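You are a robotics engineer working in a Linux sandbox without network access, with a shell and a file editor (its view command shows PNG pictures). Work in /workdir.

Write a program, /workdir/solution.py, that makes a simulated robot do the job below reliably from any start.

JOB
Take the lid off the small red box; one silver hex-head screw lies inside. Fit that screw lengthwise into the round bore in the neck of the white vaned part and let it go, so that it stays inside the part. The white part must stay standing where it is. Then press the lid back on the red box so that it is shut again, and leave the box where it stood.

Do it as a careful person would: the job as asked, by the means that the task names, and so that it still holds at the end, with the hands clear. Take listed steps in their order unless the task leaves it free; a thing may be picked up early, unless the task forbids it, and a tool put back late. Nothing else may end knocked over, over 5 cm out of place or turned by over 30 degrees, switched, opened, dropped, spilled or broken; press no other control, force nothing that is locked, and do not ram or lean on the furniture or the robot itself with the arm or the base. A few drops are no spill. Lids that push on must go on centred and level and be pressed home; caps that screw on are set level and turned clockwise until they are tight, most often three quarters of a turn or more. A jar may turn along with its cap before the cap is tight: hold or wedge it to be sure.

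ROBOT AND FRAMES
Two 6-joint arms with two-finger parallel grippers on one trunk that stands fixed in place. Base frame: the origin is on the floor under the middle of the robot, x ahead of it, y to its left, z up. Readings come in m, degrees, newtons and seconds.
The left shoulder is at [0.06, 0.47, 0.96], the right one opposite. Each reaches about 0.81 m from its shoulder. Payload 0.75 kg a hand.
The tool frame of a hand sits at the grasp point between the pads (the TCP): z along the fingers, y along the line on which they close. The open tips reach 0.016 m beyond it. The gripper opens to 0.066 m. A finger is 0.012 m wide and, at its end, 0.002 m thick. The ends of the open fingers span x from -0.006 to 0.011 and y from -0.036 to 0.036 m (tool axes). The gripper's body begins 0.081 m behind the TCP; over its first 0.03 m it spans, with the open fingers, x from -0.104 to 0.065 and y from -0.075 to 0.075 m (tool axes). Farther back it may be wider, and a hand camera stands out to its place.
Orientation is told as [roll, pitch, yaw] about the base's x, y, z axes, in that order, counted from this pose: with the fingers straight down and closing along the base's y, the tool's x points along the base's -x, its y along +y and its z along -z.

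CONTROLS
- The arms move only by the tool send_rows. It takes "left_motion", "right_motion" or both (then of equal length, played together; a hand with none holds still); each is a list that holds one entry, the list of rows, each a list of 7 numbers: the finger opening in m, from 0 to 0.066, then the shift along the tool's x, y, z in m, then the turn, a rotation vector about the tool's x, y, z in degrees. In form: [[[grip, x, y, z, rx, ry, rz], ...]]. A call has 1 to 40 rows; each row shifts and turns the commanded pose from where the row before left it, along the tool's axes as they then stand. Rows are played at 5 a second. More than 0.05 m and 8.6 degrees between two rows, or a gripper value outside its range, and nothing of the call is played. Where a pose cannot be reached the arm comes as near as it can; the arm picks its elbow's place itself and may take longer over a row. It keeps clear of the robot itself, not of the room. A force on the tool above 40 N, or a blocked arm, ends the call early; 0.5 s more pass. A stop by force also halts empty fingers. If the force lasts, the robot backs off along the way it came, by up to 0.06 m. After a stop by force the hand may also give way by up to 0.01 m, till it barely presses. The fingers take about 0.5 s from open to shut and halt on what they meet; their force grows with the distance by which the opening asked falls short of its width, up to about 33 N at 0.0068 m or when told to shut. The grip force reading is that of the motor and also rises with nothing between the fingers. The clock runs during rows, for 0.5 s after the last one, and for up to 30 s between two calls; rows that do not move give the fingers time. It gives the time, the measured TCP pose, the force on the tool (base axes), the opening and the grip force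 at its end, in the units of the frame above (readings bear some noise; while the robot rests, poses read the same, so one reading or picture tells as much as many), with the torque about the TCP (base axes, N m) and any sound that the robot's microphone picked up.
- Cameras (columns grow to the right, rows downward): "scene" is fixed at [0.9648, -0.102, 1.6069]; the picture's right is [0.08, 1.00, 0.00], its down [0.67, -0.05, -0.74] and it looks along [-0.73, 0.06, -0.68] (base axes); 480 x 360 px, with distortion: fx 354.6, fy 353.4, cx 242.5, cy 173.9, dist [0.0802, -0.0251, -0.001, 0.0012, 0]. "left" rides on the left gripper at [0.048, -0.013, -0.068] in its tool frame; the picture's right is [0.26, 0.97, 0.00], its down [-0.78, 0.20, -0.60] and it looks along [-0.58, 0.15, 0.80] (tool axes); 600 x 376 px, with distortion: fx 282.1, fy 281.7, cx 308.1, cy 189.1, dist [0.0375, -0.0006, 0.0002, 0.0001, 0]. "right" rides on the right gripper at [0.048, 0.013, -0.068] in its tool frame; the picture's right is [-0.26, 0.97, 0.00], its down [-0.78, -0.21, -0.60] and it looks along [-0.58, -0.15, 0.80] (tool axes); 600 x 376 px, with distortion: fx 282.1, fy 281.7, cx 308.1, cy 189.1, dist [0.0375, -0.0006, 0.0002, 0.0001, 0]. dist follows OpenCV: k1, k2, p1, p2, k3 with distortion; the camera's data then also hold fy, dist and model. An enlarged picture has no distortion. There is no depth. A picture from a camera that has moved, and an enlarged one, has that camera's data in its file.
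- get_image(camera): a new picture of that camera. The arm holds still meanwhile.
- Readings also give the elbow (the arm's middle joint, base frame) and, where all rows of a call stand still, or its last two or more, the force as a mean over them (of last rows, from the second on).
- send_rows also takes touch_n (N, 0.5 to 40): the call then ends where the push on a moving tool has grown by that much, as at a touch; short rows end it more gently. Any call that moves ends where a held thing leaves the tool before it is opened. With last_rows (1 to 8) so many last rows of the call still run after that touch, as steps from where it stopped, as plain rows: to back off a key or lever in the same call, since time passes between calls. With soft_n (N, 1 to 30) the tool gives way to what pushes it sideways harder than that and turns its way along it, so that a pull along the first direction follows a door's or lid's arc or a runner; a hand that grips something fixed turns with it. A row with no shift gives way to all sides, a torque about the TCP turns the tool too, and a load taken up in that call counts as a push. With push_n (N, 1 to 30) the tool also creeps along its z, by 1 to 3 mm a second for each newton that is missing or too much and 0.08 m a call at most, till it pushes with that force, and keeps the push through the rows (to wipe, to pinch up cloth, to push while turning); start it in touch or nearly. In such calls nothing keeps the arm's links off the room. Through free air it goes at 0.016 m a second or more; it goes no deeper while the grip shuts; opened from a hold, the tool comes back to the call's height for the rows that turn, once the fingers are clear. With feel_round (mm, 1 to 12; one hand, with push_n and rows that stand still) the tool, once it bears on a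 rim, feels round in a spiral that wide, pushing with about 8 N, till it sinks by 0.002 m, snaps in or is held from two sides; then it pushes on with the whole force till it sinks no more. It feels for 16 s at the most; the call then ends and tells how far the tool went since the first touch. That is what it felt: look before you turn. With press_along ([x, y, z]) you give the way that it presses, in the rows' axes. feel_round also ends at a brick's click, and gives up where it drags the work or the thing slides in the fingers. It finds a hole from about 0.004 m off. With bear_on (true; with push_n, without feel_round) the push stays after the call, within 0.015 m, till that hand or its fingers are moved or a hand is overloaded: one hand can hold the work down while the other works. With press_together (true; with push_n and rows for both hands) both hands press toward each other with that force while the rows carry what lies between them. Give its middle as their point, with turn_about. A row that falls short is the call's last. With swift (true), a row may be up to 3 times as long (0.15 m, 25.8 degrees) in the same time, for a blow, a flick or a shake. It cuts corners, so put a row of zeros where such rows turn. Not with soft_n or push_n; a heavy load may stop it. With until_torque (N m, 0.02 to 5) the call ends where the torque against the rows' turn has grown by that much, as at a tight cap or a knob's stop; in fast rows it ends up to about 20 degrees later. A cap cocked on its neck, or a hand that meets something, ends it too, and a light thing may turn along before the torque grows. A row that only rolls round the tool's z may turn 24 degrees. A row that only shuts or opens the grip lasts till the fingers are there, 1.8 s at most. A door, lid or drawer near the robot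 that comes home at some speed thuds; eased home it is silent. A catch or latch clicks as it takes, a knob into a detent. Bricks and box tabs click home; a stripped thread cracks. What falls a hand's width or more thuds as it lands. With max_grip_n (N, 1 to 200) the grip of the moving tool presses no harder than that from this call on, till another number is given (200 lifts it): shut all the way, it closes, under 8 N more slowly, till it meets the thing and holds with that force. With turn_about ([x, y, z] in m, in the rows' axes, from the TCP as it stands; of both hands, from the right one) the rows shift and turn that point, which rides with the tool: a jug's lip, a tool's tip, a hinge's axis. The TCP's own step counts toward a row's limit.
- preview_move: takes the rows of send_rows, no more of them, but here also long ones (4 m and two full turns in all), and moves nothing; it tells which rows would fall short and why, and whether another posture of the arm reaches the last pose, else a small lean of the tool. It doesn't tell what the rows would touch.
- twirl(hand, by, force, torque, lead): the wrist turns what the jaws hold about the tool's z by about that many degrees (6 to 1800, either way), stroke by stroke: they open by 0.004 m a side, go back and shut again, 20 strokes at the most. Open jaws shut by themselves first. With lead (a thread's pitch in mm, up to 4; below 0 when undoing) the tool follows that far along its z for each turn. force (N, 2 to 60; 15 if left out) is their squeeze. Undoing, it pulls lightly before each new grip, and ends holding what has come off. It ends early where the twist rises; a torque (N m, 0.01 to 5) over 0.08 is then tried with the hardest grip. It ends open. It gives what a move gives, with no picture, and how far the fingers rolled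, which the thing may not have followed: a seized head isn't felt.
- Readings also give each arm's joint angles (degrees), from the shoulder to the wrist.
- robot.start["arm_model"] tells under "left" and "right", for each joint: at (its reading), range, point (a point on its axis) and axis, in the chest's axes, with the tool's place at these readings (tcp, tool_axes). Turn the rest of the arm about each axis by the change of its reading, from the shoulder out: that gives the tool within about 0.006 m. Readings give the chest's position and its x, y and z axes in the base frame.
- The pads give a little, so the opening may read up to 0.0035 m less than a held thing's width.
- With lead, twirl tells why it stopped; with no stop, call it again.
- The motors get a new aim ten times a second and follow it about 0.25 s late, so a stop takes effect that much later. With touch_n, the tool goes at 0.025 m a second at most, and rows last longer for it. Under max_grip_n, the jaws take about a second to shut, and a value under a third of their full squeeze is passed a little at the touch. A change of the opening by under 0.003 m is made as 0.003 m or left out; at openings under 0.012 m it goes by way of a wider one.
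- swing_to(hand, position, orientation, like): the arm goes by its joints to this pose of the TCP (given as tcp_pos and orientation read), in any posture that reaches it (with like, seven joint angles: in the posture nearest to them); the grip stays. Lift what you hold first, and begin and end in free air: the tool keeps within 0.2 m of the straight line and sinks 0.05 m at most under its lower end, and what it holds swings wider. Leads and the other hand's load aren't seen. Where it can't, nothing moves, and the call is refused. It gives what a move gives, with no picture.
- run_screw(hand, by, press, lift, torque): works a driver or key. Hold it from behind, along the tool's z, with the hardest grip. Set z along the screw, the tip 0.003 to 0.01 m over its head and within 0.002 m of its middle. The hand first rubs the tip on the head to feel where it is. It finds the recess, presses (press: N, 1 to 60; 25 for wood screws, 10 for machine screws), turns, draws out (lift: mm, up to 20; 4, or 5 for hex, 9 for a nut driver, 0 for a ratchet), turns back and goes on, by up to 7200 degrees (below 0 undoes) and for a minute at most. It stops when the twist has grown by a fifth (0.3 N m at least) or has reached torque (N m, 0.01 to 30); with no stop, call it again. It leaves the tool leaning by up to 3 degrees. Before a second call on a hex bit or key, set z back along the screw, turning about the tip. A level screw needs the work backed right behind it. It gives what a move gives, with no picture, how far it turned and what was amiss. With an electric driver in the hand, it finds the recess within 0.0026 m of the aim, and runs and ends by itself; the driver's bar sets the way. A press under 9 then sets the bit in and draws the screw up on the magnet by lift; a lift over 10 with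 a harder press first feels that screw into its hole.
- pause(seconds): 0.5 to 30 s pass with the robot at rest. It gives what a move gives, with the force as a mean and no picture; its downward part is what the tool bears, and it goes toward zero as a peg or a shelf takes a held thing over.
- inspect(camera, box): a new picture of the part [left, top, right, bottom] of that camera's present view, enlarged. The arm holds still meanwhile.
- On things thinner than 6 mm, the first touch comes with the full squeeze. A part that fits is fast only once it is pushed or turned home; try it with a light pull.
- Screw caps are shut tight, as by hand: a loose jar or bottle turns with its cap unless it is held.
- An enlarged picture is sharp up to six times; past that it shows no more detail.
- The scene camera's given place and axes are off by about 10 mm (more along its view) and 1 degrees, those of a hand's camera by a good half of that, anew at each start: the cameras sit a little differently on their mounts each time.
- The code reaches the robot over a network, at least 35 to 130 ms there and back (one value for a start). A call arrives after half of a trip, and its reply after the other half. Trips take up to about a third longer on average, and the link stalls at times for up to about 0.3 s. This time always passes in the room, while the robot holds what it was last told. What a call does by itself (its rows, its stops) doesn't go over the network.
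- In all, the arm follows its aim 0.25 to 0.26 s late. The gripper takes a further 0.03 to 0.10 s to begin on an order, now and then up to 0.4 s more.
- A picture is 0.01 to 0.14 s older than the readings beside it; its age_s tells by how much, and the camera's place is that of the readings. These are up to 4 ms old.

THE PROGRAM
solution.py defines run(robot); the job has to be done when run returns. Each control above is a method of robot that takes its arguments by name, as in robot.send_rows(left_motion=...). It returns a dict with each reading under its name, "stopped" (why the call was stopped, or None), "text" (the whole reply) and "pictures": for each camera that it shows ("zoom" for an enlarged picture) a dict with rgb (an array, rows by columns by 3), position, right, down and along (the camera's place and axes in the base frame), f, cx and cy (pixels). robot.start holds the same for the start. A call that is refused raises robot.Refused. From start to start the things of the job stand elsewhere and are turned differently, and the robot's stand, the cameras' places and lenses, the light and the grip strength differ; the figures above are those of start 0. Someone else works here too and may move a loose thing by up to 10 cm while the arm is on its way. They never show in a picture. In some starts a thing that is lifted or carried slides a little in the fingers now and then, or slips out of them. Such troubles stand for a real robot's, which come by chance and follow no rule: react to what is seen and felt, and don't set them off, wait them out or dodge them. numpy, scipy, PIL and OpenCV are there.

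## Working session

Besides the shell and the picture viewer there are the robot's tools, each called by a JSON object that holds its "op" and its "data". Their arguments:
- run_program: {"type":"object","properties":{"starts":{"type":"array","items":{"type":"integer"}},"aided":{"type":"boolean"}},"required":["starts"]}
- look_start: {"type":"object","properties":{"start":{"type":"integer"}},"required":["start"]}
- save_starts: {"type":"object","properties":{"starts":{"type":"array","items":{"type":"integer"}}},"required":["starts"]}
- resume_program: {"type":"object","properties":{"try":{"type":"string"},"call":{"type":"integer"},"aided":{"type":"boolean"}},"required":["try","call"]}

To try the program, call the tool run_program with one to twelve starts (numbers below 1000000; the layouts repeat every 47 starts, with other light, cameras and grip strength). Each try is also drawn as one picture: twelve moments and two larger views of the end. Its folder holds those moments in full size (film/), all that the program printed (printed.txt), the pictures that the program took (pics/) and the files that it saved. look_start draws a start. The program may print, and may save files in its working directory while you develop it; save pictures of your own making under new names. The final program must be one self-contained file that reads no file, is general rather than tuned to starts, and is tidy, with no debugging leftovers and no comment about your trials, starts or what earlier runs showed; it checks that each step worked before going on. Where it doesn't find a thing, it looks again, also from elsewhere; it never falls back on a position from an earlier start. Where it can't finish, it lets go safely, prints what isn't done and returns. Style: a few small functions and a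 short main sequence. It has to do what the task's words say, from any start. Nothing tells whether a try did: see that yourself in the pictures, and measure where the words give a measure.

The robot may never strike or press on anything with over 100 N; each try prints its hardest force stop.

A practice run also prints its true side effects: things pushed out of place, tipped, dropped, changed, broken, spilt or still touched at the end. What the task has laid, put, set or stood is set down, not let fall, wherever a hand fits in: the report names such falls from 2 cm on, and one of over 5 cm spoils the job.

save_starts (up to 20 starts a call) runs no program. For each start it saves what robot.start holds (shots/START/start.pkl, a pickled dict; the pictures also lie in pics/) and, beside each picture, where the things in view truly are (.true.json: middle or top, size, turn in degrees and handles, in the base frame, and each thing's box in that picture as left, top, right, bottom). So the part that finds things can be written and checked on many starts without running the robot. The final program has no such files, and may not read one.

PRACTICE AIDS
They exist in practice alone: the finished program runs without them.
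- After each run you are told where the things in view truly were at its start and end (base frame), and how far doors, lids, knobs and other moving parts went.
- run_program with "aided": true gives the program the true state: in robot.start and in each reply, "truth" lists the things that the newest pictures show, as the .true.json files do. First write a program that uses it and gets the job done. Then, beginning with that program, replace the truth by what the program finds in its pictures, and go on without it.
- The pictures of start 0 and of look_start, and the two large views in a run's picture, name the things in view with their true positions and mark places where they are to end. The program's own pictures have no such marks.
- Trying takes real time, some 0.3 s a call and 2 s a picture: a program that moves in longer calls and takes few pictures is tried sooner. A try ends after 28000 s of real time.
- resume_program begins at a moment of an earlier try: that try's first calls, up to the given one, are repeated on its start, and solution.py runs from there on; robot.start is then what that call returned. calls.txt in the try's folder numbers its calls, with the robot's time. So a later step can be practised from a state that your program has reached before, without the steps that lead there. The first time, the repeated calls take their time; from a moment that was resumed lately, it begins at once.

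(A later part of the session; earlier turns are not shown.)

```bash
cd /workdir; cat dev/src/d_plan.py; cat dev/src/e_look.py; cat dev/debug.py; cat dev/mk1.sh dev/x1.py; cat dev/rs.py
```

```text
# ---------------------------------------------------------------- choosing poses

def first(items):
    return next((item for item in items if item is not None), None)


def lid_on(box):
    return shifted(box, BOX[2] * Z)


def handle_grips(cell, hand, lid):
    """Ways to pinch the handle by its ends, as tool poses in the lid's frame, the most upright first."""
    for lean, roll in product((0, 12, -12, 24, -24, 34, -34), (0, 180)):
        rotation = pointing(0, lean, roll)
        grip = tip_at(rotation, 0.0135 * Z + 0.008 * rotation[:, 2])
        if handle_posture(cell, hand, lid, grip) is not None:
            yield grip


def handle_posture(cell, hand, lid, grip):
    """The posture for a grip on the handle, if the lid can also be looked at from just behind it."""
    pose = lid @ grip
    if cell.posture(hand, view_pose(hand, pose[:3, :3], lid[:3, 3] + 0.01 * Z * np.sign(TABLE + 0.02 - lid[2, 3]), 0.17), OPEN) is None:
        return None
    return cell.posture(hand, pose, OPEN, tips=False)


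def wall_push(cell, hand, box, beside):
    """A pose in the box's frame that sets the shut fingers against an end wall, and that wall's inward normal."""
    for skew, end, lean, roll in product((0, 15, -15, 28, -28, 40, -40), (1, -1), (62, 54), (35, -35, 0, 60, -60)):
        inward = -end * Y
        push = tip_at(pointing(-90 * end + skew, lean, roll), -inward * (BOX[1] + 0.002) + 0.031 * Z)
        poses = [box @ shifted(push, -0.012 * inward), view_pose(hand, (box @ push)[:3, :3], apply(box, 0.035 * Z), 0.22), box @ push]
        if all(map(hand.reaches, poses)) and all(cell.posture(hand, pose, width, 0.014, beside=beside) is not None
                                                 for pose, width in zip(poses, (0, OPEN, 0))):
            return push, inward
    return None


def wall_gap(points):
    """How far points in the box's frame keep inside its walls."""
    low = points[points[:, 2] < BOX[2] + 0.002]
    return (BOX[:2] - WALL - np.abs(low[:, :2])).min()


def screw_grips(screw, box=None):
    """Ways to pinch a lying screw across its shank, as tool poses in its frame, with the opening for each."""
    ways = []
    for end, lean, roll, along in product((1, -1), (0, 12, 24, 32), (0, 180), (-0.018, -0.009, 0, 0.009, 0.016)):
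        side = 0 if box is None else np.degrees(np.arctan(apply(inv(screw) @ box, along * Y)[0] / 0.05))
        rotation = turn(Y, side) @ pointing(90 * end, lean, roll)
        grip = tip_at(rotation, along * Y + (0.0085 + 0.002 * abs(side) / 20) * Z + 0.006 * rotation[:, 2])
        gap = 1 if box is None else wall_gap(apply(inv(box) @ screw @ grip, finger_points(0.022)))
        if gap > -0.002:
            ways.append((min(gap, 0.002) - 0.05 * abs(along + 0.012 * end) - 0.00002 * abs(lean - 20), grip))
    return [grip for _, grip in sorted(ways, key=lambda way: -way[0])]


def insertion(cell, hand, grip):
    """A tool pose, counted from the mouth, that holds a screw so gripped upright with its lower end in the bore."""
    at = lambda pose: shifted(pose, cell.mouth)
    for depth, skew, end in product((0.024, 0.014), (20, -20, 40, -40, 0, 60, -60, 80, -80), (1, -1)):
        upright = frame(turn(X, 90 * end), (SCREW / 2 - depth) * Z) @ shifted(grip, -HEAD / 2 * Z)
        heading = np.degrees(np.arctan2(upright[1, 2], upright[0, 2]))
        pose = frame(turn(Z, hand.azimuth(cell.mouth) + skew - heading)) @ upright
        poses = [at(shifted(pose, (depth + 0.015) * Z)), mouth_view(hand, pose, cell.mouth)]
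        if (pose[2, 2] < 0.01 and all(map(hand.reaches, poses)) and cell.posture(hand, at(pose), 0.03, 0.005) is not None
                and all(cell.posture(hand, p, 0.01) is not None for p in poses)):
            return pose, depth
    return None


def mouth_view(hand, pose, mouth):
    """The pose, turned like the given one or tipped down from it, from which the mouth is looked at."""
    lean = np.degrees(np.arccos(-pose[2, 2]))
    across = np.cross(Z, pose[:3, 2])
    rotation = turn(across / norm(across), max(lean - (68 if pose[2, 0] > 0 else 35), 0)) @ pose[:3, :3]
    return view_pose(hand, rotation, mouth, 0.18, True)


def screw_plan(cell, hand, screw, box=None):
    """A grip with which this hand can both take the screw and put it into the bore."""
    for grip in screw_grips(screw, box):
        pose = screw @ grip
        poses = [shifted(pose, -0.06 * pose[:3, 2]), view_pose(hand, pose[:3, :3], (screw if box is None else box)[:3, 3] + 0.035 * Z, 0.17)]
        if (all(map(hand.reaches, poses)) and cell.posture(hand, pose, 0.022, 0.012, tips=False) is not None
                and all(cell.posture(hand, p, OPEN) is not None for p in poses) and insertion(cell, hand, grip)):
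            return grip
    return None


def opening_plan(cell):
    """Which hand takes the handle and how, where it sets the box, and how the other hand holds the box there."""
    box, shifts = cell.box, np.arange(-0.18, 0.181, 0.03)
    grips = {hand: list(handle_grips(cell, hand, lid_on(box))) for hand in cell.hands}
    for dx, dy, yaw in sorted(product(shifts[2:8], shifts, (0, 20, -20, 40, -40, 60, -60)),
                              key=lambda s: np.hypot(s[0], s[1]) + abs(s[2]) / 600):
        stand = standing(box[0, 3] + dx, box[1, 3] + dy, yaw_of(box) + yaw)
        if not all(cell.room_for(pose, 0.004) for pose in steps(box, stand, 0.03, 30)[::-1]) and distance(box, stand) + abs(yaw) > 0.001:
            continue
        for lifter, holder in permutations(cell.hands):
            for grip in grips[lifter][:3]:
                q = handle_posture(cell, lifter, lid_on(stand), grip)
                push = q is not None and wall_push(cell, holder, stand, cell.beside(holder, q))
                if push and any(screw_plan(cell, hand, shifted(stand, FLOOR * Z), stand) is not None for hand in cell.hands):
                    return lifter, grip, stand, push
    raise Trouble("the two hands cannot both reach the box")


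def lid_spot(cell, hand, grip):
    """A bare place near the box on which this hand can lay the lid."""
    shifts = np.arange(-0.24, 0.241, 0.02)
    for dx, dy, yaw in sorted(product(shifts, shifts, (0, 30, -30, 60, -60, 90, -90)), key=lambda s: np.hypot(s[0], s[1]) + abs(s[2]) / 1000):
        spot = standing(cell.box[0, 3] + dx, cell.box[1, 3] + dy, yaw_of(hand.pose @ inv(grip)) + yaw)
        if (cell.room_for(spot, 0.008) and from_block(apply(spot, LID_POINTS), cell.box, SLABS["box"]) > 0.022
                and from_block(apply(spot @ grip, finger_points(OPEN)), cell.box, SLABS["box"]) > 0.015
                and handle_posture(cell, hand, spot, grip) is not None):
            return spot
    raise Trouble("there is no bare place for the lid")

# ---------------------------------------------------------------- looking for things

SWEEPS = ((0, 0.06), (0, 0.0), (15, 0.03))    # lean of the hand, and where a row of views begins


def sweep(cell, hand, lean, start):
    """Views of the bench from a row of places above it."""
    views = []
    for y in start + 0.13 * np.arange(3):
        travel(cell, hand, hand.posture(frame(pointing(0, lean), (0.28, y * hand.side, 1.09))))
        views.append(hand.look())
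    park(cell, hand)
    return views


def spread_out(choices, count):
    """So many of the outlooks, as unlike each other as can be."""
    chosen = sorted(choices, key=lambda choice: norm(choice[0][[3, 5]]))[:1]
    while chosen and len(chosen) < min(count, len(choices)):
        chosen.append(max(choices, key=lambda c: min(norm((c[0] - d[0]) * [2, 2, 2, 1, 1, 0.5]) for d in chosen)))
    return [posture for posture, _ in chosen]


def calibrate_arms(cell, box):
    """Find the errors of the joint readings from views of the box; gives the box's pose and the views."""
    sightings = []
    for hand in cell.hands:
        for posture in spread_out(outlooks(cell, hand, apply(box, 0.03 * Z), (0.22, 0.26, 0.3, 0.35, 0.4), PART_TOP), 5):
            travel(cell, hand, posture)
            view = hand.look()
            found = recognise(view, SHUT_BOX, box)
            sightings += [(view, found[2])] if found else []
        park(cell, hand)
    if min(sum(view.hand is hand for view, _ in sightings) for hand in cell.hands) < 2:
        raise Trouble("a hand does not get a good sight of the box")
    box, errors, miss = fit_red(sightings, SHUT_BOX, box)
    note("calibrated", len(sightings), round(miss, 2), *[np.degrees(e) for e in errors.values()])  # dbg
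    if miss > 5:
        raise Trouble("the views of the box disagree")
    for hand in cell.hands:
        hand.error = hand.usual_error = errors[hand]
    return box, [view for view, _ in sightings]


def survey(cell):
    """Find the box and the white part, calibrate cameras and arms, and map the bench."""
    views, box = [], None
    for row in SWEEPS:
        for hand in cell.hands:
            views += sweep(cell, hand, *row)
            calibrate_camera(hand, [view for view in views if view.hand is hand])
        if box is None:
            seen = max(filter(None, (recognise(view, SHUT_BOX) for view in views)), key=lambda found: len(found[2]), default=None)
            box, more = calibrate_arms(cell, seen[0]) if seen else (None, [])
        mouth = None if box is None else first(find_mouth(view, box[:3, 3], 0.45) for view in views[::-1])
        if mouth is not None:
            cell.box, cell.mouth = box, np.r_[mouth[:2], PART_TOP]
            cell.free, cell.tall = map_bench(views + more, box, mouth)
            return
    raise Trouble("the red box and the white part were not both found")


def search(cell, hand, target, spot, height=PART_TOP, cost=None):
    """What spot() finds in a view: first from outlooks on the target, then from all over the bench."""
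    choices, hand.error = outlooks(cell, hand, target, (0.2, 0.25, 0.3, 0.36), height), hand.usual_error
    for posture in [min(choices, key=cost)[0]] * bool(cost and choices) + spread_out(choices, 2):
        travel(cell, hand, posture)
        found = spot(hand.look())
        if found is not None:
            return found
    park(cell, hand)
    lookers = [h for h in cell.hands if h.pose[2, 3] > PART_TOP]
    return first(spot(view) for row in SWEEPS for looker in lookers for view in sweep(cell, looker, *row))


def in_the_way(cell, hand, name=None):
    """The bodies that may hide a thing from this hand's camera."""
    other, red = cell.other(hand), {"box": (cell.box, OPEN_BOX), "lid": (cell.lid, LOOSE_LID)}
    bodies = [apply(other.pose, points) for points in (finger_points(other.width, [1]), finger_points(other.width, [-1]), GRIPPER)]
    bodies += [apply(pose, np.vstack(shape)) for key, (pose, shape) in red.items() if name not in (None, key) and pose is not None]
    return bodies + [apply(hand.pose, hand.load)]


def check_part(cell, hand, near, within=0.12):
    """Before a hand takes up a posture near the white part, see that the part still stands where it did."""
    if near is None or from_part(body(hand, near), cell.mouth) > within:
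        return
    mouth = search(cell, hand, cell.mouth, lambda view: find_mouth(view, cell.mouth, 0.14, in_the_way(cell, view.hand)),
                   cost=lambda choice: norm((choice[0] - near) * [2, 2, 2, 1, 1, 0.5]) + 3 * norm((choice[1] - cell.mouth)[:2]))
    if mouth is None:
        raise Trouble("the white part is not to be seen")
    if norm((mouth - cell.mouth)[:2]) > 0.022:
        cell.mouth = np.r_[mouth[:2], PART_TOP]
        raise Trouble("the white part has been moved")


def locate(cell, hand, name, rotation, length):
    """Go close to the box or the lid, turned as the hand will work, and see just where it is from there."""
    known, shape = getattr(cell, name), LOOSE_LID if name == "lid" else SHUT_BOX if cell.shut else OPEN_BOX
    target, hand.error = apply(known, 0.01 * Z if name == "lid" else 0.035 * Z), hand.usual_error
    spot = lambda view: recognise(view, shape, known, in_the_way(cell, view.hand, name))
    travel(cell, hand, hand.posture(view_pose(hand, rotation, target, length)))
    close = spot(hand.look())
    found = close or search(cell, hand, target, spot)
    if found is None:
        raise Trouble(f"the {name} is not to be seen")
    twist = (yaw_of(inv(known) @ found[0]) + 90) % 180 - 90
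    setattr(cell, name, standing(*found[0][:2, 3], yaw_of(known) + twist))
    note("  located", name, hand.name, (found[0] - known)[:2, 3] * 1e3, round(twist, 1), np.degrees(found[1] - hand.usual_error), off_truth(name, found[0]))  # dbg
    if not close or distance(found[0], known) > 0.035 or abs(twist) > 20:
        raise Trouble(f"the {name} is not where it was")
    hand.error = found[1]


import time, pickle
np.set_printoptions(precision=1, suppress=True, linewidth=220)
class Watch:
    def __init__(s, robot):
        s.robot, s.start, s.Refused, s.truth, s.t, s.n, s.pics = robot, robot.start, robot.Refused, {}, 0, 0, []
        s.take(robot.start)
    def take(s, r):
        s.t = r.get("time_s", s.t)
        for k in s.truth: s.truth[k]["old"] = "~"
        for t in r.get("truth", []) or []: s.truth[t["name"]] = dict(t, old="")
        for l in r["text"].splitlines():
            if not l.startswith(("left_", "right_", "chest", "time_s", "truth", "arm_model")) and s.n and "picture" not in l and "joints allow" not in l and l != "taken": print("   TEXT", s.n, l[:260])
    def __getattr__(s, k):
        def f(**a):
            r = getattr(s.robot, k)(**a); s.n += 1; s.take(r); return r
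        return f
def watch(robot):
    global W
    W = Watch(robot); return W
def note(*a): print("%3d" % W.n, *a)
def state():
    out = []
    for k, n in (("parts box", "B"), ("parts box lid", "L"), ("boxed bolt", "S"), ("calibration master", "W")):
        t = W.truth.get(k)
        if t: out.append("%s%s(%.1f %.1f %.1f y%d t%d)" % (n, t["old"], *(np.array(t["centre"]) * 1e3), t["yaw"], t["tilt"]))
    return " ".join(out)
def off_truth(name, pose):
    t = W.truth.get({"box": "parts box", "lid": "parts box lid"}[name])
    return t and ("off", (pose[:2, 3] - t["centre"][:2]) * 1e3)
def snapshot(cell, hand=None):
    if W.truth: W.get_image(camera=hand.name if hand else "scene")
_look = Hand.look
def _logged(self):
    p = self.robot.get_image(camera=self.name)["pictures"][self.name]
    W.pics.append(dict(n=W.n, hand=self.name, pic=p, q=self.q, width=self.width, error=self.error, usual=self.usual_error, camera=self.camera, truth={k: dict(v) for k, v in W.truth.items()}))
    return View(p, self)
Hand.look = _logged
_run = run
def run(robot):
    t = time.process_time()
    try: _run(robot)
    finally:
        print("cpu", round(time.process_time() - t), "sim", W.t, "calls", W.n)
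        pickle.dump((dict(robot.start), W.pics), open("looks.pkl", "wb"))
mk () { cat dev/x1.py > solution.py; printf 'def run(robot):\n    x=X(robot)\n%s\n' "$1" >> solution.py; }
import numpy as np
from scipy.spatial.transform import Rotation as Rot
np.set_printoptions(precision=1, suppress=True, linewidth=220)
class X:
    def __init__(s, robot):
        s.robot=robot; S=s.S=dict(robot.start)
        s.A='left' if S['left_width']>0.03 else 'right'; s.B='left' if s.A=='right' else 'right'
        s.sg=np.sign(S[s.B+'_tcp_pos'][1]-S[s.A+'_tcp_pos'][1])   # from A toward B
        s.g={'left':0.0,'right':0.0}; s.p0={h:np.array(S[h+'_tcp_pos']) for h in s.g}; s.popped=False; s.k=0
    def R(s,h): return Rot.from_euler('xyz',s.S[h+'_orientation'],degrees=True).as_matrix()@np.diag([-1,1,-1.])
    def go(s,a=(0,0,0),b=(0,0,0),ar=(0,0,0),br=(0,0,0),n=1,pad=0,show=True,**k):
        "a,b: (x, toward the other, up) in mm"
        m={}
        for h,d,w,sg in ((s.A,a,ar,s.sg),(s.B,b,br,-s.sg)):
            R=s.R(h); d=np.array(d)*[1,sg,1]; m[h+'_motion']=[[[s.g[h],*(R.T@d/1e3/n).tolist(),*(R.T@np.array(w)/n).tolist()]]*n+[[s.g[h]]+[0.]*6]*pad]
        S=s.S=s.robot.send_rows(**m,**k); s.k+=1
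        T=' '.join('%s(%d %d %d y%d t%d)'%(t['name'][-3],*np.round(np.array(t['centre'])*1e3),t['yaw'],t['tilt']) for t in S.get('truth',[]) if 'parts box' in t['name'])
        H=' '.join(l for l in S['text'].splitlines() if 'heard' in l); s.popped|='pop' in H
        if show or H: print(s.k,a,b,'A',(S[s.A+'_tcp_pos']-s.p0[s.A])*1e3*[1,s.sg,1],'B',(S[s.B+'_tcp_pos']-s.p0[s.B])*1e3*[1,-s.sg,1],T,H,S['stopped'] or '')
        return s.popped or S['stopped']
# build a resume experiment: python3 dev/rs.py START body.py
import sys,pickle,glob,numpy as np
s=pickle.load(open('/workdir/shots/%s/start.pkl'%sys.argv[1],'rb'))
def lit(o):
    if isinstance(o,dict): return {k:lit(v) for k,v in o.items() if k not in('rgb','text','truth')}
    if isinstance(o,np.ndarray): return o.tolist()
    if isinstance(o,(list,tuple)): return [lit(v) for v in o]
    if isinstance(o,np.generic): return o.item()
    return o
src=''.join(open(f).read() for f in sorted(glob.glob('/workdir/dev/src/[a-s]_*.py')))+open('/workdir/dev/debug.py').read()
src+='\nS0=%r\n'%lit(s)+'''
def resumed(robot, grips=(0,0), settle=True):
    now=dict(robot.start); w=watch(robot); w.start=S0; cell=Cell(w); w.start=now
    for h,g in zip(cell.hands,grips):
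        h.read(now); h.grip=g; h.aim=h.fk(h.q)
        if settle: h.settle(h.q)
    return cell
'''+open(sys.argv[2]).read()
open('/workdir/solution.py','w').write(src)
```

```bash
cd /workdir; . dev/mk1.sh; mk "    x.go(a=(0,0,-4),n=2,pad=1)
    if x.go(a=(0,6,0),b=(0,6,0),n=3,pad=1): return
    for i in range(12):
        if x.go(a=(0,0,1),pad=1): return
    for i in range(12):
        if x.go(a=(0,0,-1.5),pad=1): return"; grep -v TEXT runs/067_start2/printed.txt | tail -22 | cut -c1-230
```

```text
 46 calibrated 9 1.35 [-1.6 -1.   0.8  4.1 -1.9  2.4] [-1.1 -0.2  0.5  0.1  1.1 -1.7]
 46    mouth [465.1 251.1 940.7] 0.35 0.91
 46 plan left [0. 0.] 0 [ 41.5  50.5  78.9 -89.2 -41.2  96.1]
 48    no mouth 0.08
 50    mouth [468.1 252.  939.9] 0.47 0.76
 52   located box left [-1.1 -2.8] 0.3 [ 0.1  0.2 -0.   0.5 -0.3 -0. ] ('off', array([ 4.4, -4.5]))
 57   at handle [-0.7 -1.9  1.3]
 59   gripped 0.0488 B(430.0 107.0 803.0 y-90 t0) L(430.0 107.0 835.0 y-90 t0) W(466.0 252.0 860.0 y-6 t0)
 62   located box right [-9.   0.9] -2.9 [-0.1  0.8  0.3  0.6 -1.7  2. ] ('off', array([-4.6, -0.6]))
 67 contact B(435.0 111.0 803.0 y-90 t1) L(435.0 111.0 836.0 y-90 t1) W(466.0 252.0 860.0 y-6 t0)
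 68 3 0  [ 0.8 -0.6  0.3] [4.2 4.  0.9] 48.8 B(434.0 111.0 803.0 y-90 t0) L(434.0 111.0 836.0 y-90 t0) W(466.0 252.0 
 69 5 0  [ 3.6 -1.7  1.6] [5.3 2.9 2.3] 48.8 B(436.0 110.0 805.0 y-90 t1) L(435.0 110.0 837.0 y-90 t1) W(466.0 252.0 
 70 7 0  [ 5.7 -2.7  2.5] [6.3 2.  2.7] 48.8 B(437.0 108.0 805.0 y-90 t1) L(436.0 109.0 838.0 y-90 t1) W(466.0 252.0 
 71 8 1  [ 7.1 -2.9  3.3] [7.3 1.9 3. ] 48.8 B(438.0 108.0 805.0 y-90 t1) L(437.0 108.0 838.0 y-90 t1) W(466.0 252.0 
 72 8 2  [ 7.  -3.5  2.7] [8.  1.2 3.8] 48.8 B(439.0 108.0 806.0 y-90 t1) L(438.0 108.0 839.0 y-90 t1) W(466.0 252.0 
 73 8 3  [ 7.2 -4.2 -0.8] [8.6 0.7 5.1] 48.8 B(440.0 107.0 807.0 y-90 t2) L(439.0 107.0 840.0 y-90 t2) W(466.0 252.0 
 74 9 4  [ 6.  -5.4 -6.3] [ 8.6 -0.2  5.5] 48.8 B(440.0 106.0 808.0 y-90 t2) L(439.0 106.0 841.0 y-90 t2) W(466.0 252.0 
 75 9 5  [ 5.9 -6.3 -9.8] [ 8.5 -1.   6. ] 48.8 B(439.0 105.0 809.0 y-90 t2) L(438.0 105.0 841.0 y-90 t2) W(466.0 252.0 
 76 10 6  [  6.   -7.4 -13.5] [ 8.7 -2.3  7.2] 48.8 B(440.0 104.0 809.0 y-90 t2) L(439.0 104.0 842.0 y-90 t2) W(466.0 252.0 
 77 10 7  [  5.7  -8.4 -16.3] [ 9.6 -3.4  9.6] 49.2 B(441.0 103.0 811.0 y-90 t2) L(440.0 103.0 844.0 y-90 t2) W(466.0 252.0 
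 78 11 8  [  4.8  -9.3 -19.5] [10.1 -4.9 10.8] 49.2 B(442.0 102.0 812.0 y-90 t2) L(440.0 101.0 845.0 y-90 t2) W(466.0 252.0 
 79 12 9  [  3.6 -10.6 -22.9] [10.7 -7.7 16. ] 50.0 B(442.0 100.0 816.0 y-90 t4) L(441.0 98.0 849.0 y-90 t4) W(466.0 252.0 8
```

{"op": "resume_program", "data": {"try": "067_start2", "call": 67, "aided": true}}

```text
start 2: the program ran to its end; ended at 203 s after 2 calls; force stops 0; side effects: red box is still touched; red box/cap is still touched; picture: runs/071_start2/film.png
truly, at the start (base frame, m): parts box middle [0.43, 0.11, 0.802], turned -90.0 degrees; calibration master middle [0.466, 0.252, 0.86], turned -6.0 degrees; green data cable middle [0.604, 0.341, 1.241]; data plug middle [0.6, 0.276, 1.226], turned -120.0 degrees; grey trigger cable middle [0.604, 0.332, 1.27]; black link cable middle [0.657, 0.439, 1.161]; trigger plug middle [0.609, 0.281, 1.268], turned -120.0 degrees; camera box data socket middle [0.629, 0.259, 1.226], slid to -0.0 (shut 0.0, open 0.0); camera box trigger socket middle [0.637, 0.265, 1.268], slid to 0.0 (shut 0.0, open 0.0); wing nut middle [0.37, 0.46, 0.79], turned -90.0 degrees; black scanner lead middle [0.712, 0.497, 0.937]; spray can button middle [0.605, 0.665, 0.927], slid to -0.0 (shut 0.0, open 0.004); scanner box middle [0.755, 0.292, 1.23], turned -120.0 degrees; parts box lid middle [0.43, 0.11, 0.835], turned -90.0 degrees; matting spray can middle [0.605, 0.665, 0.848], turned -90.0 degrees
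truly, at the end (base frame, m): parts box middle [0.438, 0.113, 0.804], turned -96.0 degrees; calibration master middle [0.466, 0.252, 0.86], turned -6.0 degrees; parts box lid middle [0.438, 0.111, 0.838], turned -90.0 degrees; swirler casting middle [0.62, 0.005, 0.86], turned -170.0 degrees; swirler casting middle [0.61, -0.135, 0.86], turned 170.0 degrees; wing nut middle [0.37, 0.46, 0.79], turned -90.0 degrees; blue component rack middle [0.785, -0.185, 0.83], turned -90.0 degrees; data plug middle [0.6, 0.276, 1.226], turned -120.0 degrees; camera box data socket middle [0.629, 0.259, 1.226], slid to -0.0 (shut 0.0, open 0.0)
truly, parts that move: camera box data socket slides from 0 (shut) to 0 (open) mm: -0 at the start, -0 to -0 on the way, -0 at the end; camera box trigger socket slides from 0 (shut) to 0 (open) mm: 0 at the start, 0 to 0 on the way, 0 at the end; spray can button slides from 0 (shut) to 4 (open) mm: -0 at the start, -0 to -0 on the way, -0 at the end
1 (0, 0, -4) (0, 0, 0) A [ 0.1 -0.1  0. ] B [-0.5  0.1  0.1] b(435 112 803 y-90 t1) l(435 111 836 y-90 t1)  
2 (0, 6, 0) (0, 6, 0) A [ 3.3 -0.   2.3] B [-0.7  1.8  1.6] b(438 113 804 y-96 t1) l(438 111 838 y-90 t1) heard: pop
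```

```bash
cd /workdir; for f in runs/*/printed.txt; do if grep -q "pop" $f; then echo "== $f"; grep -B1 -A1 "pop" $f | cut -c1-260 | head -4; fi; done | head -120
```

```text
== runs/009_start1/printed.txt
push l 18.5 p [381.8 -44.1 817.5] o [  0.2 -59.8 -59.1] err 0 f [-9.2 29.8  8.6] w 0.0 20.7 
    r 19.3 p [ 391.  -115.4  847.7] o [-0.2 -0.3 -1.1] err 0 f [ -6.5 -18.4   1.5] w 0.049 26.0 heard: pop
   TRUE ('box', [0.387, -0.115, 0.803], -91.0, 0) ('box lid', [0.387, -0.114, 0.837], -91.0, 0)
== runs/015_start1/printed.txt
6 0
   r 21.8 p [ 384.4 -110.3  844.3] o [ 0.4 -0.2 -0.5] err 0 f [ -2.  -14.1  -3.6] w 0.049 26.5 heard: pop
   l 21.8 p [378.5 -41.2 824.9] o [  46.9  -46.2 -115. ] err 0 f [-5.4 16.6 -4. ] w 0.0 20.5 heard: pop
   TRUE ('box', [0.382, -0.113, 0.802], -90.0, 0) ('box lid', [0.384, -0.109, 0.836], -90.0, 1)
== runs/017_start1/printed.txt
      box ([377, -109, 812], -91.0, 16) lid ([368, -109, 844], -91.0, 16)
(18, 13) ('r', [363.7, -104.5, 858.1], [20.3, 10.8, -2.7]) ('l', [331.8, -94.6, 801.4], [-14.1, -12.3, 10.0]) ['heard: pop']
      box ([384, -111, 802], -93.0, 0) lid ([362, -107, 845], -91.0, 2)
== runs/018_start1/printed.txt
at ('r', [388.7, -109.6, 848.4], [1.0, -0.7, -0.5], [2.2, 1.9, -0.8], [0.01, 0.3, -0.06]) ('l', [382.4, -37.0, 820.8], '', [1.5, -4.1, -3.2], [0.19, 0.07, 0.17]) []
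(8, 0, 0) ('r', [391.7, -107.9, 850.3], [1.7, -1.3, -0.6], [-3.5, -15.3, -5.2], [-0.52, 0.1, 0.05]) ('l', [384.9, -36.9, 823.2], '', [-0.4, 11.7, -5.3], [0.46, 0.06, 0.12]) ['pop']
      box ([390, -109, 804], -90.0, 2) lid ([390, -106, 839], -90.0, 1) 
== runs/019_start1/printed.txt
--- down ([381, -109, 803], -90, 0) ([381, -109, 836], -90, 0)
(5, 0) [ 0.1 -5.   0.2] 1.3 tip [ 0.3 59.8  9.9] [ 0.9 -5.1  2.3] [-0.3  5.1 -1.2] ([381, -109, 802], -90, 0) ([381, -108, 836], -90, 0) ['pop']
resnap 12 ['snap'] ([380, -110, 802], -90, 0) ([380, -110, 835], -90, 0)
== runs/022_start1/printed.txt
 59   located box left [ 3.  11.8] 1.0 [-0.1  0.5  0.2  0.4  0.2  0.6] ('off', array([1.2, 7.8]))
   HEARD 64 heard: pop
 64   pull 5 0 heard: pop [ 0.9 -0.2  0.7] [ 4.1 -1.3  2. ] B(385.0 -113.0 803.0 y-88 t0) L(385.0 -111.0 837.0 y-90 t1) W(433.0 131.0 860.0 y160 t0)
 71 held lid [ 2.8 -0.  -0.5] [-0.1  1.3  0.2] [0.1 0.4 3.7]
== runs/030_start1/printed.txt
 l (0, 0, 0) r (0, 4, 0) |L [-0.1 -0.5  0. ] [-8.1 17.3  6. ] |R [1.7 1.  2.8] [-10.2 -16.5  -1.2] box(384 -113 803 y-86 t1) lid(384 -112 838 y-90 t0) ['heard: pop'] 
== runs/031_start1/printed.txt
 l (0, 0, 0) r (0, 2, 0) |L [ 0.3 -0.5  0.4] [-7.3 16.7  6.1] |R [ 0.5 -0.6  1.1] [-10.5 -15.9  -0.5] box(383 -114 804 y-90 t0) lid(383 -113 837 y-90 t0) [] 
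 l (0, 0, 0) r (0, 2, 0) |L [ 0.3 -1.   0.5] [-6.2 14.4  5. ] |R [1.1 0.  2. ] [ -8.4 -13.3   0.6] box(384 -114 803 y-87 t0) lid(384 -113 837 y-90 t0) ['heard: pop'] 
== runs/032_start1/printed.txt
 l (0, 0, 0) r (0, 4, 0) |L [5.1 2.5 1.5] [ 1.4 11.3 -5.7] |R [7.2 3.2 0.3] [-13.2 -29.6   0.1] box(390 -110 805 y-90 t2) lid(390 -109 838 y-90 t2) [] 
 l (0, 0, 0) r (0, 4, 0) |L [4.5 2.7 0.5] [ 0.7  9.4 -6.7] |R [ 6.3 11.3  2.9] [ -0.9 -14.    4.4] box(389 -111 802 y-87 t0) lid(389 -101 840 y-89 t1) ['heard: pop'] 
== runs/035_start1/printed.txt
 l (0, 0, 0) r (0, 0.5, 0) |L [ 0.5 -0.9  0.3] [-6.4 13.2  4.6] |R [ 0.8 -0.9  1.2] [ -8.2 -15.4  -0.2] box(384 -114 804 y-90 t0) lid(384 -114 837 y-90 t0) [] 
 l (0, 0, 0) r (0, 0.5, 0) |L [ 0.5 -1.3  0.7] [-5.8 12.8  4.6] |R [ 1.4 -0.3  1.6] [ -9.3 -16.1  -0.7] box(384 -114 803 y-89 t1) lid(384 -113 837 y-90 t0) ['heard: pop'] 
== runs/036_start1/printed.txt
 l (0, 0, 0) r (0, 3, 3) |L [ 0.3 -0.7  1.4] [-2.1  9.8 -7.2] |R [ 1.9 -0.3  5.7] [-11.1 -20.5  -1.9] box(385 -113 810 y-90 t1) lid(385 -113 843 y-90 t1) [] 
 l (0, 0, 0) r (0, 3, 3) |L [-1.5 -2.5  1.9] [-1.9  8.5 -7.3] |R [ 4.3  4.7 11.8] [ -9.5 -17.6  -0.1] box(391 -115 812 y-79 t10) lid(390 -108 846 y-92 t10) ['heard: pop'] 
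== runs/037_start1/printed.txt
 l (0, 0, -3) r (0, 0, 0) |L [ 5.2 -4.5  6.7] [-5.1 19.   3.7] |R [ 5.1 -3.8  1.8] [-10.3 -23.8   0.1] box(388 -117 806 y-90 t1) lid(388 -116 839 y-90 t1) [] 
 l (0, 0, -3) r (0, 0, 0) |L [ 4.  -7.2  7.6] [-7.5 19.6  5.3] |R [ 5.9 -2.7  3. ] [ -4.5 -16.6   1.9] box(391 -120 802 y-82 t0) lid(387 -115 841 y-87 t1) ['heard: pop'] 
== runs/038_start1/printed.txt
 l (0, 0, 0) r (0, 0, 2) |L [ 4.5 -5.   7.1] [-2.2 14.1 -3.4] |R [ 3.2 -4.2  3.9] [ -4.9 -14.9  -4.1] box(386 -118 808 y-90 t2) lid(386 -117 841 y-90 t2) [] 
 l (0, 0, 0) r (0, 0, 2) |L [ 2.6 -6.4  7.4] [-2.2 12.6 -3.1] |R [ 4.4 -2.9  6.5] [ -4.1 -14.8  -0.1] box(388 -120 808 y-84 t6) lid(388 -115 843 y-91 t5) ['heard: pop'] 
== runs/039_start1/printed.txt
 l (0, -3, 0) r (0, 3, 0) |L [ 3.8 -2.9  4.5] [-6.4 20.4 -2.7] |R [ 3.5 -2.5  1.7] [-13.  -24.8  -0.6] box(386 -115 806 y-90 t1) lid(386 -115 839 y-90 t1) [] 
 l (0, -3, 0) r (0, 3, 0) |L [ 6.1 -6.5  8. ] [-4.8 19.5  1.3] |R [10.5 -3.7  1.7] [  2.4 -13.    4.6] box(394 -119 805 y-82 t2) lid(393 -116 839 y-90 t2) ['heard: pop'] 
== runs/046_start1/printed.txt
 17 up  [ 0.6 -1.3  1.7] [ 0.9  3.3 16.7] [ 0.5 -0.3  0.2] B(382.0 -114.0 812.0 y-89 t10) L(382.0 -109.0 845.0 y-89 t10) W(433.0 131.0 860.0 y160 t0)
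   TEXT 18 heard: pop
 18 up heard: pop [ 0.6 -1.3  1.7] [ 0.9  4.3 18.4] [ 0.8 -0.4  0.1] B(382.0 -115.0 812.0 y-88 t11) L(382.0 -108.0 846.0 y-89 t10) W(433.0 131.0 860.0 y160 t0)
== runs/057_start1/printed.txt
 l (0, 0, 0) r (0, 0, 0) |L [ 0.  -0.3 -0.2] [-4.2 12.2  5.1] |R [0.2 0.6 0.6] [ -5.7 -10.6  -0.1] w0.0 g20 box(384 -114 803 y-89 t0) lid(384 -113 837 y-90 t0) ['heard: pop'] 
== runs/058_start1/printed.txt
 l (0, 0, 0) r (0, 0, 0.5) |L [-0.1 -0.2  0. ] [-6.  12.6  5.1] |R [0.2 0.4 0.3] [ -7.2 -13.   -0.6] w0.0 g20 box(384 -114 803 y-90 t0) lid(384 -113 837 y-90 t0) ['heard: pop'] 
== runs/059_start1/printed.txt
 l (0, -0.5, 0) r (0, 0, 0) |L [ 0.2  0.  -0.2] [-6.7 16.3  5.6] |R [0.2 0.1 0.1] [ -7.8 -13.9  -0.6] w0.0 g20 box(384 -114 804 y-90 t0) lid(384 -114 837 y-90 t0) [] 
 l (0, -0.5, 0) r (0, 0, 0) |L [-0.1 -0.4 -0.2] [-6.2 14.6  5.7] |R [0.3 0.5 0.4] [ -6.4 -12.3  -0.2] w0.0 g21 box(384 -114 803 y-90 t0) lid(384 -113 837 y-90 t0) ['heard: pop'] 
== runs/060_start1/printed.txt
 l (0, 0, 0) r (0, 0.7, -1.5) |L [-0.1 -0.2  0. ] [-5.1 13.2  5. ] |R [0.5 0.6 0.8] [ -9.4 -16.1  -0.5] w0.0 g21 box(384 -114 803 y-89 t0) lid(384 -113 837 y-90 t0) ['heard: pop'] 
== runs/061_start1/printed.txt
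 l (0, 0, 0) r (0, 0, 0) |L [ 0.  -0.5 -0.1] [-5.3 12.3  4. ] |R [1.  0.5 1.2] [ -8.3 -11.6   0.4] w0.0 g20 box(384 -114 803 y-89 t0) lid(384 -114 837 y-90 t0) ['heard: pop'] 
== runs/063_start1/printed.txt
 l (0, -1, 0) r (0, 0, 0) |L [ 0.4  0.1 -0.6] [-7.2 18.8  5.8] |R [ 0.8 -0.1  0.8] [ -9.8 -14.   -0.4] w0.0 g20 box(384 -114 804 y-90 t0) lid(384 -114 837 y-90 t0) [] 
 l (0, -1, 0) r (0, 0, 0) |L [ 0.1 -0.8 -1.9] [-8.  20.2  7.3] |R [ 1.1 -0.1  1.2] [ -7.1 -13.1   0.5] w0.0 g20 box(384 -115 803 y-90 t0) lid(384 -114 837 y-90 t0) ['heard: pop'] 
== runs/066_start1/printed.txt
 l (0, 0, 0) r (0, 0, 2) |L [ 1.2 -1.2  3.3] [ 2.4 10.5 -6. ] |R [ 0.9 -1.3  5.6] [ -0.8 -12.1 -10.9] w0.0 g20 box(387 -112 810 y-89 t1) lid(387 -112 843 y-89 t1) [] 
 l (0, 0, 0) r (0, 0, 2) |L [-2.  -4.3  4.3] [-1.4  7.8 -7.8] |R [ 1.   4.5 17. ] [ 5.2 -4.6 -4. ] w0.0 g21 box(384 -117 802 y-88 t0) lid(386 -106 847 y-85 t14) ['heard: pop'] 
== runs/067_start0/printed.txt
 68 contact B(458.0 76.0 807.0 y-91 t1) L(457.0 76.0 840.0 y-91 t1) W(367.0 327.0 860.0 y79 t0)
   TEXT 69 heard: pop
 69 3 0 heard: pop [0.3 2.1 3. ] [ 4.5 -1.6  9.3] 48.8 B(457.0 80.0 802.0 y-91 t0) L(458.0 69.0 845.0 y-92 t2) W(367.0 327.0 86
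== runs/067_start6/printed.txt
 63   located box right [-1.4 -0.6] -0.6 [-0.  -0.1  0.4 -0.1  0.   1.3] ('off', array([5.6, 4. ]))
   TEXT 68 heard: pop
 68 contact B(438.0 -20.0 803.0 y-90 t0) L(438.0 -21.0 837.0 y-89 t0) W(522.0 101.0 860.0 y-122 t0)
== runs/071_start2/printed.txt
1 (0, 0, -4) (0, 0, 0) A [ 0.1 -0.1  0. ] B [-0.5  0.1  0.1] b(435 112 803 y-90 t1) l(435 111 836 y-90 t1)  
2 (0, 6, 0) (0, 6, 0) A [ 3.3 -0.   2.3] B [-0.7  1.8  1.6] b(438 113 804 y-96 t1) l(438 111 838 y-90 t1) heard: pop 
```

```bash
cd /workdir; . dev/mk1.sh; mk "    if x.go(a=(0,4,0),b=(0,4,0),n=2,pad=1): return
    for i in range(10):
        if x.go(a=(1.5,0,0),b=(-1.5,0,0),pad=1): return"; cat runs/069_start5/printed.txt | cut -c1-200 | head -20; cat runs/070_start3/printed.txt | cut -c1-200 | head -20
```

```text
2 (0, 1, 0) (0, 0, 0) A [ 0.  -0.4  0. ] B [-0.1  0.5  0.2] b(436 120 804 y-90 t1) l(435 119 837 y-90 t1)  
4 (0, 1, 0) (0, 0, 0) A [ 0.1 -0.7  1. ] B [-0.3  1.   0.2] b(436 120 805 y-90 t1) l(435 120 838 y-90 t1)  
6 (0, 1, 0) (0, 0, 0) A [ 1.6 -0.5  3.3] B [-0.2  1.   0. ] b(437 120 807 y-90 t1) l(437 119 840 y-90 t1)  
8 (0, 1, 0) (0, 0, 0) A [3.2 0.4 2.5] B [ 0.7  0.  -0.1] b(439 119 806 y-90 t1) l(438 119 839 y-90 t1)  
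10 (0, 1, 0) (0, 0, 0) A [4.2 1.  2.9] B [ 1.5 -0.7 -0.2] b(440 119 806 y-89 t1) l(440 118 839 y-89 t1)  
12 (0, 1, 0) (0, 0, 0) A [4.7 1.6 2.5] B [ 2.2 -1.3 -0.5] b(441 118 806 y-89 t1) l(440 118 839 y-89 t1)  
14 (0, 1, 0) (0, 0, 0) A [5.9 2.3 2.5] B [ 3.  -1.9 -0.9] b(442 118 806 y-89 t1) l(441 117 839 y-89 t1)  
2 (0, 1, 0) (0, 0, 0) A [ 0.2 -0.6  0.2] B [-0.3  0.9  1.5] b(432 -232 803 y-89 t0) l(432 -231 836 y-89 t1)  
4 (0, 1, 0) (0, 0, 0) A [ 0.4 -0.8  0.3] B [-0.4  1.1  2.2] b(432 -232 803 y-89 t1) l(432 -232 836 y-89 t1)  
6 (0, 1, 0) (0, 0, 0) A [ 0.7 -1.   0.1] B [-0.6  1.1  2.7] b(432 -232 803 y-89 t1) l(432 -232 836 y-89 t1)  
8 (0, 1, 0) (0, 0, 0) A [ 2.  -0.9  0.5] B [-0.5  1.2  3.2] b(434 -232 803 y-89 t1) l(434 -232 836 y-89 t1)  
10 (0, 1, 0) (0, 0, 0) A [ 2.7 -0.7  0.6] B [0.1 1.  3.6] b(434 -232 803 y-89 t1) l(434 -231 836 y-89 t1)  
12 (0, 1, 0) (0, 0, 0) A [ 3.7 -0.2  0.6] B [1.2 0.7 4.2] b(435 -232 803 y-89 t1) l(435 -231 836 y-89 t1)  
14 (0, 1, 0) (0, 0, 0) A [4.9 0.6 0.8] B [ 2.3 -0.   4.5] b(437 -231 804 y-89 t1) l(437 -230 836 y-89 t1)  
```

{"op": "resume_program", "data": {"try": "067_start5", "call": 64, "aided": true}}

```text
start 5: the program ran to its end; ended at 208 s after 11 calls; force stops 0; side effects: red box is still touched; red box/cap is still touched; picture: runs/072_start5/film.png
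truly, at the start (base frame, m): parts box middle [0.43, 0.116, 0.802], turned -90.0 degrees; calibration master middle [0.376, 0.307, 0.86], turned 61.0 degrees; data plug middle [0.6, 0.326, 1.226], turned -120.0 degrees; trigger plug middle [0.609, 0.331, 1.268], turned -120.0 degrees; camera box data socket middle [0.629, 0.309, 1.226], slid to -0.0 (shut 0.0, open 0.0); camera box trigger socket middle [0.637, 0.315, 1.268], slid to 0.0 (shut 0.0, open 0.0); wing nut middle [0.37, 0.466, 0.79], turned -90.0 degrees; parts box lid middle [0.43, 0.116, 0.835], turned -90.0 degrees; scanner box middle [0.755, 0.342, 1.23], turned -120.0 degrees; black scanner lead middle [0.712, 0.547, 0.937]; batch card middle [0.6, -0.67, 0.891], turned -85.0 degrees
truly, at the end (base frame, m): parts box middle [0.451, 0.121, 0.807], turned -90.0 degrees; calibration master middle [0.376, 0.307, 0.86], turned 61.0 degrees; parts box lid middle [0.451, 0.121, 0.839], turned -90.0 degrees; swirler casting middle [0.62, 0.055, 0.86], turned -170.0 degrees; swirler casting middle [0.61, -0.085, 0.86], turned 170.0 degrees; blue component rack middle [0.785, -0.135, 0.83], turned -90.0 degrees
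truly, parts that move: camera box data socket slides from 0 (shut) to 0 (open) mm: -0 at the start, -0 to -0 on the way, -0 at the end; camera box trigger socket slides from 0 (shut) to 0 (open) mm: 0 at the start, 0 to 0 on the way, 0 at the end
1 (0, 4, 0) (0, 4, 0) A [ 0.5 -1.7  1.5] B [ 0.8  2.  -1.7] b(436 121 805 y-90 t1) l(436 121 838 y-90 t1)  
2 (1.5, 0, 0) (-1.5, 0, 0) A [ 2.2 -1.7  3.3] B [ 0.8  2.1 -1.7] b(438 121 807 y-90 t1) l(438 121 840 y-90 t1)  
3 (1.5, 0, 0) (-1.5, 0, 0) A [ 4.5 -2.2  4.1] B [ 0.8  2.4 -1.6] b(440 122 808 y-90 t1) l(440 121 840 y-89 t1)  
4 (1.5, 0, 0) (-1.5, 0, 0) A [ 5.9 -2.6  3.6] B [ 0.2  2.6 -2.1] b(442 122 807 y-90 t1) l(441 122 840 y-89 t1)  
5 (1.5, 0, 0) (-1.5, 0, 0) A [ 7.  -2.2  3.3] B [-2.3  2.3 -4.6] b(443 122 807 y-90 t1) l(442 121 840 y-90 t1)  
6 (1.5, 0, 0) (-1.5, 0, 0) A [ 8.7 -2.4  3.3] B [-5.4  2.2 -7.4] b(444 122 807 y-90 t1) l(444 121 840 y-90 t1)  
7 (1.5, 0, 0) (-1.5, 0, 0) A [10.5 -1.6  3.9] B [-7.7  1.9 -9.9] b(446 121 808 y-90 t1) l(446 121 841 y-90 t1)  
8 (1.5, 0, 0) (-1.5, 0, 0) A [12.7 -1.9  4. ] B [ -8.7   2.1 -10.6] b(449 121 807 y-90 t1) l(448 121 840 y-90 t1)  
9 (1.5, 0, 0) (-1.5, 0, 0) A [13.5 -1.7  3.6] B [-10.3   2.  -12. ] b(449 121 807 y-90 t1) l(449 121 840 y-90 t1)  
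10 (1.5, 0, 0) (-1.5, 0, 0) A [14.6 -1.5  3. ] B [-12.4   2.1 -13.9] b(450 121 807 y-90 t1) l(450 121 840 y-90 t1)  
11 (1.5, 0, 0) (-1.5, 0, 0) A [15.6 -1.7  2.9] B [-16.    2.  -16.4] b(451 121 807 y-90 t1) l(451 121 839 y-90 t1)
```

{"op": "resume_program", "data": {"try": "067_start3", "call": 70, "aided": true}}

```text
start 3: the program ran to its end; ended at 203 s after 11 calls; force stops 0; side effects: red box was pushed out of place; red box is still touched; red box/cap is still touched; picture: runs/073_start3/film.png
truly, at the start (base frame, m): parts box middle [0.48, -0.289, 0.802], turned -90.0 degrees; calibration master middle [0.512, 0.006, 0.86], turned -34.0 degrees; parts box lid middle [0.48, -0.289, 0.835], turned -90.0 degrees; green data cable middle [0.654, 0.291, 1.241]; grey trigger cable middle [0.654, 0.282, 1.27]; data plug middle [0.65, 0.226, 1.226], turned -120.0 degrees; trigger plug middle [0.659, 0.231, 1.268], turned -120.0 degrees
truly, at the end (base frame, m): parts box middle [0.447, -0.234, 0.803], turned -88.0 degrees; calibration master middle [0.512, 0.006, 0.86], turned -34.0 degrees; parts box lid middle [0.447, -0.233, 0.836], turned -88.0 degrees; swirler casting middle [0.66, -0.185, 0.86], turned 170.0 degrees; wing nut middle [0.42, 0.061, 0.79], turned -90.0 degrees; swirler casting middle [0.67, -0.045, 0.86], turned -170.0 degrees; blue component rack middle [0.835, -0.235, 0.83], turned -90.0 degrees; swirler casting middle [0.835, -0.358, 0.864], turned 180.0 degrees
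1 (0, 4, 0) (0, 4, 0) A [ 1.  -3.9  0.2] B [ 3.   4.2 11.3] b(433 -235 803 y-89 t1) l(433 -235 836 y-89 t1)  
2 (1.5, 0, 0) (-1.5, 0, 0) A [ 1.8 -4.   0.7] B [ 3.1  4.2 11.6] b(433 -235 803 y-89 t1) l(433 -235 836 y-89 t1)  
3 (1.5, 0, 0) (-1.5, 0, 0) A [ 3.  -3.9  0.4] B [ 3.4  4.2 11.7] b(434 -235 803 y-89 t1) l(434 -235 836 y-89 t1)  
4 (1.5, 0, 0) (-1.5, 0, 0) A [ 5.4 -3.3  0.5] B [1.3 3.9 8.2] b(437 -235 803 y-89 t1) l(437 -234 836 y-89 t1)  
5 (1.5, 0, 0) (-1.5, 0, 0) A [ 6.6 -3.   0.4] B [-2.9  3.3  2.9] b(438 -234 803 y-89 t1) l(438 -234 836 y-89 t1)  
6 (1.5, 0, 0) (-1.5, 0, 0) A [ 7.7 -2.8  0.5] B [-4.4  3.6  1.6] b(439 -234 803 y-89 t1) l(439 -234 836 y-89 t1)  
7 (1.5, 0, 0) (-1.5, 0, 0) A [ 8.3 -2.6  0.5] B [-8.4  3.2 -2.5] b(440 -234 803 y-89 t1) l(440 -233 836 y-89 t1)  
8 (1.5, 0, 0) (-1.5, 0, 0) A [10.5 -2.5  0.5] B [-10.3   3.3  -4.4] b(442 -234 803 y-89 t1) l(442 -233 836 y-89 t1)  
9 (1.5, 0, 0) (-1.5, 0, 0) A [13.  -2.5  0.5] B [-10.5   3.3  -4.2] b(444 -234 803 y-89 t1) l(444 -233 836 y-89 t1)  
10 (1.5, 0, 0) (-1.5, 0, 0) A [13.7 -2.2  0.7] B [-12.8   3.3  -4.4] b(445 -234 803 y-89 t1) l(445 -233 836 y-89 t1)  
11 (1.5, 0, 0) (-1.5, 0, 0) A [15.2 -2.4  0.6] B [-14.8   3.4  -4. ] b(447 -234 803 y-88 t1) l(447 -233 836 y-88 t1)
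```

```bash
cd /workdir; . dev/mk1.sh; mk "    if x.go(a=(0,-2,0),b=(0,-6,0),n=2,pad=1): return
    if x.go(b=(-27,0,0),n=3,pad=1): return
    if x.go(a=(0,2,0),b=(0,6,0),n=2,pad=1): return
    for i in range(8):
        if x.go(a=(0,2,0),b=(0,2,0),pad=1): return"
```

```text
(no output)
```

{"op": "resume_program", "data": {"try": "067_start5", "call": 64, "aided": true}}

```text
start 5: the program ran to its end; ended at 209 s after 11 calls; force stops 0; side effects: red box is still touched; red box/cap is still touched; picture: runs/074_start5/film.png
truly, at the start (base frame, m): parts box middle [0.43, 0.116, 0.802], turned -90.0 degrees; calibration master middle [0.376, 0.307, 0.86], turned 61.0 degrees; data plug middle [0.6, 0.326, 1.226], turned -120.0 degrees; trigger plug middle [0.609, 0.331, 1.268], turned -120.0 degrees; camera box data socket middle [0.629, 0.309, 1.226], slid to -0.0 (shut 0.0, open 0.0); camera box trigger socket middle [0.637, 0.315, 1.268], slid to 0.0 (shut 0.0, open 0.0); wing nut middle [0.37, 0.466, 0.79], turned -90.0 degrees; parts box lid middle [0.43, 0.116, 0.835], turned -90.0 degrees; scanner box middle [0.755, 0.342, 1.23], turned -120.0 degrees; black scanner lead middle [0.712, 0.547, 0.937]; batch card middle [0.6, -0.67, 0.891], turned -85.0 degrees
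truly, at the end (base frame, m): parts box middle [0.445, 0.125, 0.805], turned -91.0 degrees; calibration master middle [0.376, 0.307, 0.86], turned 61.0 degrees; parts box lid middle [0.444, 0.123, 0.838], turned -91.0 degrees; swirler casting middle [0.62, 0.055, 0.86], turned -170.0 degrees; swirler casting middle [0.61, -0.085, 0.86], turned 170.0 degrees; blue component rack middle [0.785, -0.135, 0.83], turned -90.0 degrees
truly, parts that move: camera box data socket slides from 0 (shut) to 0 (open) mm: -0 at the start, -0 to -0 on the way, -0 at the end; camera box trigger socket slides from 0 (shut) to 0 (open) mm: 0 at the start, 0 to 0 on the way, 0 at the end
1 (0, -2, 0) (0, -6, 0) A [-0.7 -0.1 -0.8] B [-3.1 -0.2 -1.6] b(435 119 803 y-90 t0) l(435 119 836 y-90 t0)  
2 (0, 0, 0) (-27, 0, 0) A [-1.3  0.9 -1. ] B [-34.3  -1.2 -20.7] b(434 118 803 y-90 t0) l(434 118 836 y-90 t0)  
3 (0, 2, 0) (0, 6, 0) A [-1.2  0.5 -1. ] B [-32.7  -0.7 -20.3] b(434 119 803 y-90 t0) l(434 118 836 y-90 t0)  
4 (0, 2, 0) (0, 2, 0) A [-1.2 -0.1 -0.8] B [-31.6   0.3 -18.8] b(434 119 803 y-90 t1) l(434 119 836 y-90 t1)  
5 (0, 2, 0) (0, 2, 0) A [-0.6 -0.9  0.7] B [-30.7   1.3 -17.6] b(435 120 804 y-90 t1) l(435 120 837 y-90 t1)  
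6 (0, 2, 0) (0, 2, 0) A [ 1.1 -1.3  3.1] B [-29.4   1.6 -16.6] b(437 121 807 y-90 t1) l(437 120 840 y-90 t1)  
7 (0, 2, 0) (0, 2, 0) A [ 3.6 -1.4  2.7] B [-27.8   2.3 -15.1] b(439 122 806 y-90 t2) l(439 121 839 y-90 t1)  
8 (0, 2, 0) (0, 2, 0) A [ 5.4 -2.3  1.9] B [-26.    3.6 -13.2] b(441 123 806 y-90 t2) l(441 122 838 y-90 t2)  
9 (0, 2, 0) (0, 2, 0) A [ 6.7 -2.8  1.9] B [-24.    4.4 -11.6] b(442 124 805 y-91 t2) l(442 122 838 y-90 t2)  
10 (0, 2, 0) (0, 2, 0) A [ 8.1 -3.3  1.8] B [-22.7   4.7 -10.6] b(444 124 805 y-91 t2) l(443 123 838 y-91 t2)  
11 (0, 2, 0) (0, 2, 0) A [ 9.1 -3.6  2. ] B [-20.7   5.3  -9.2] b(445 125 805 y-91 t3) l(444 123 838 y-91 t3)
```

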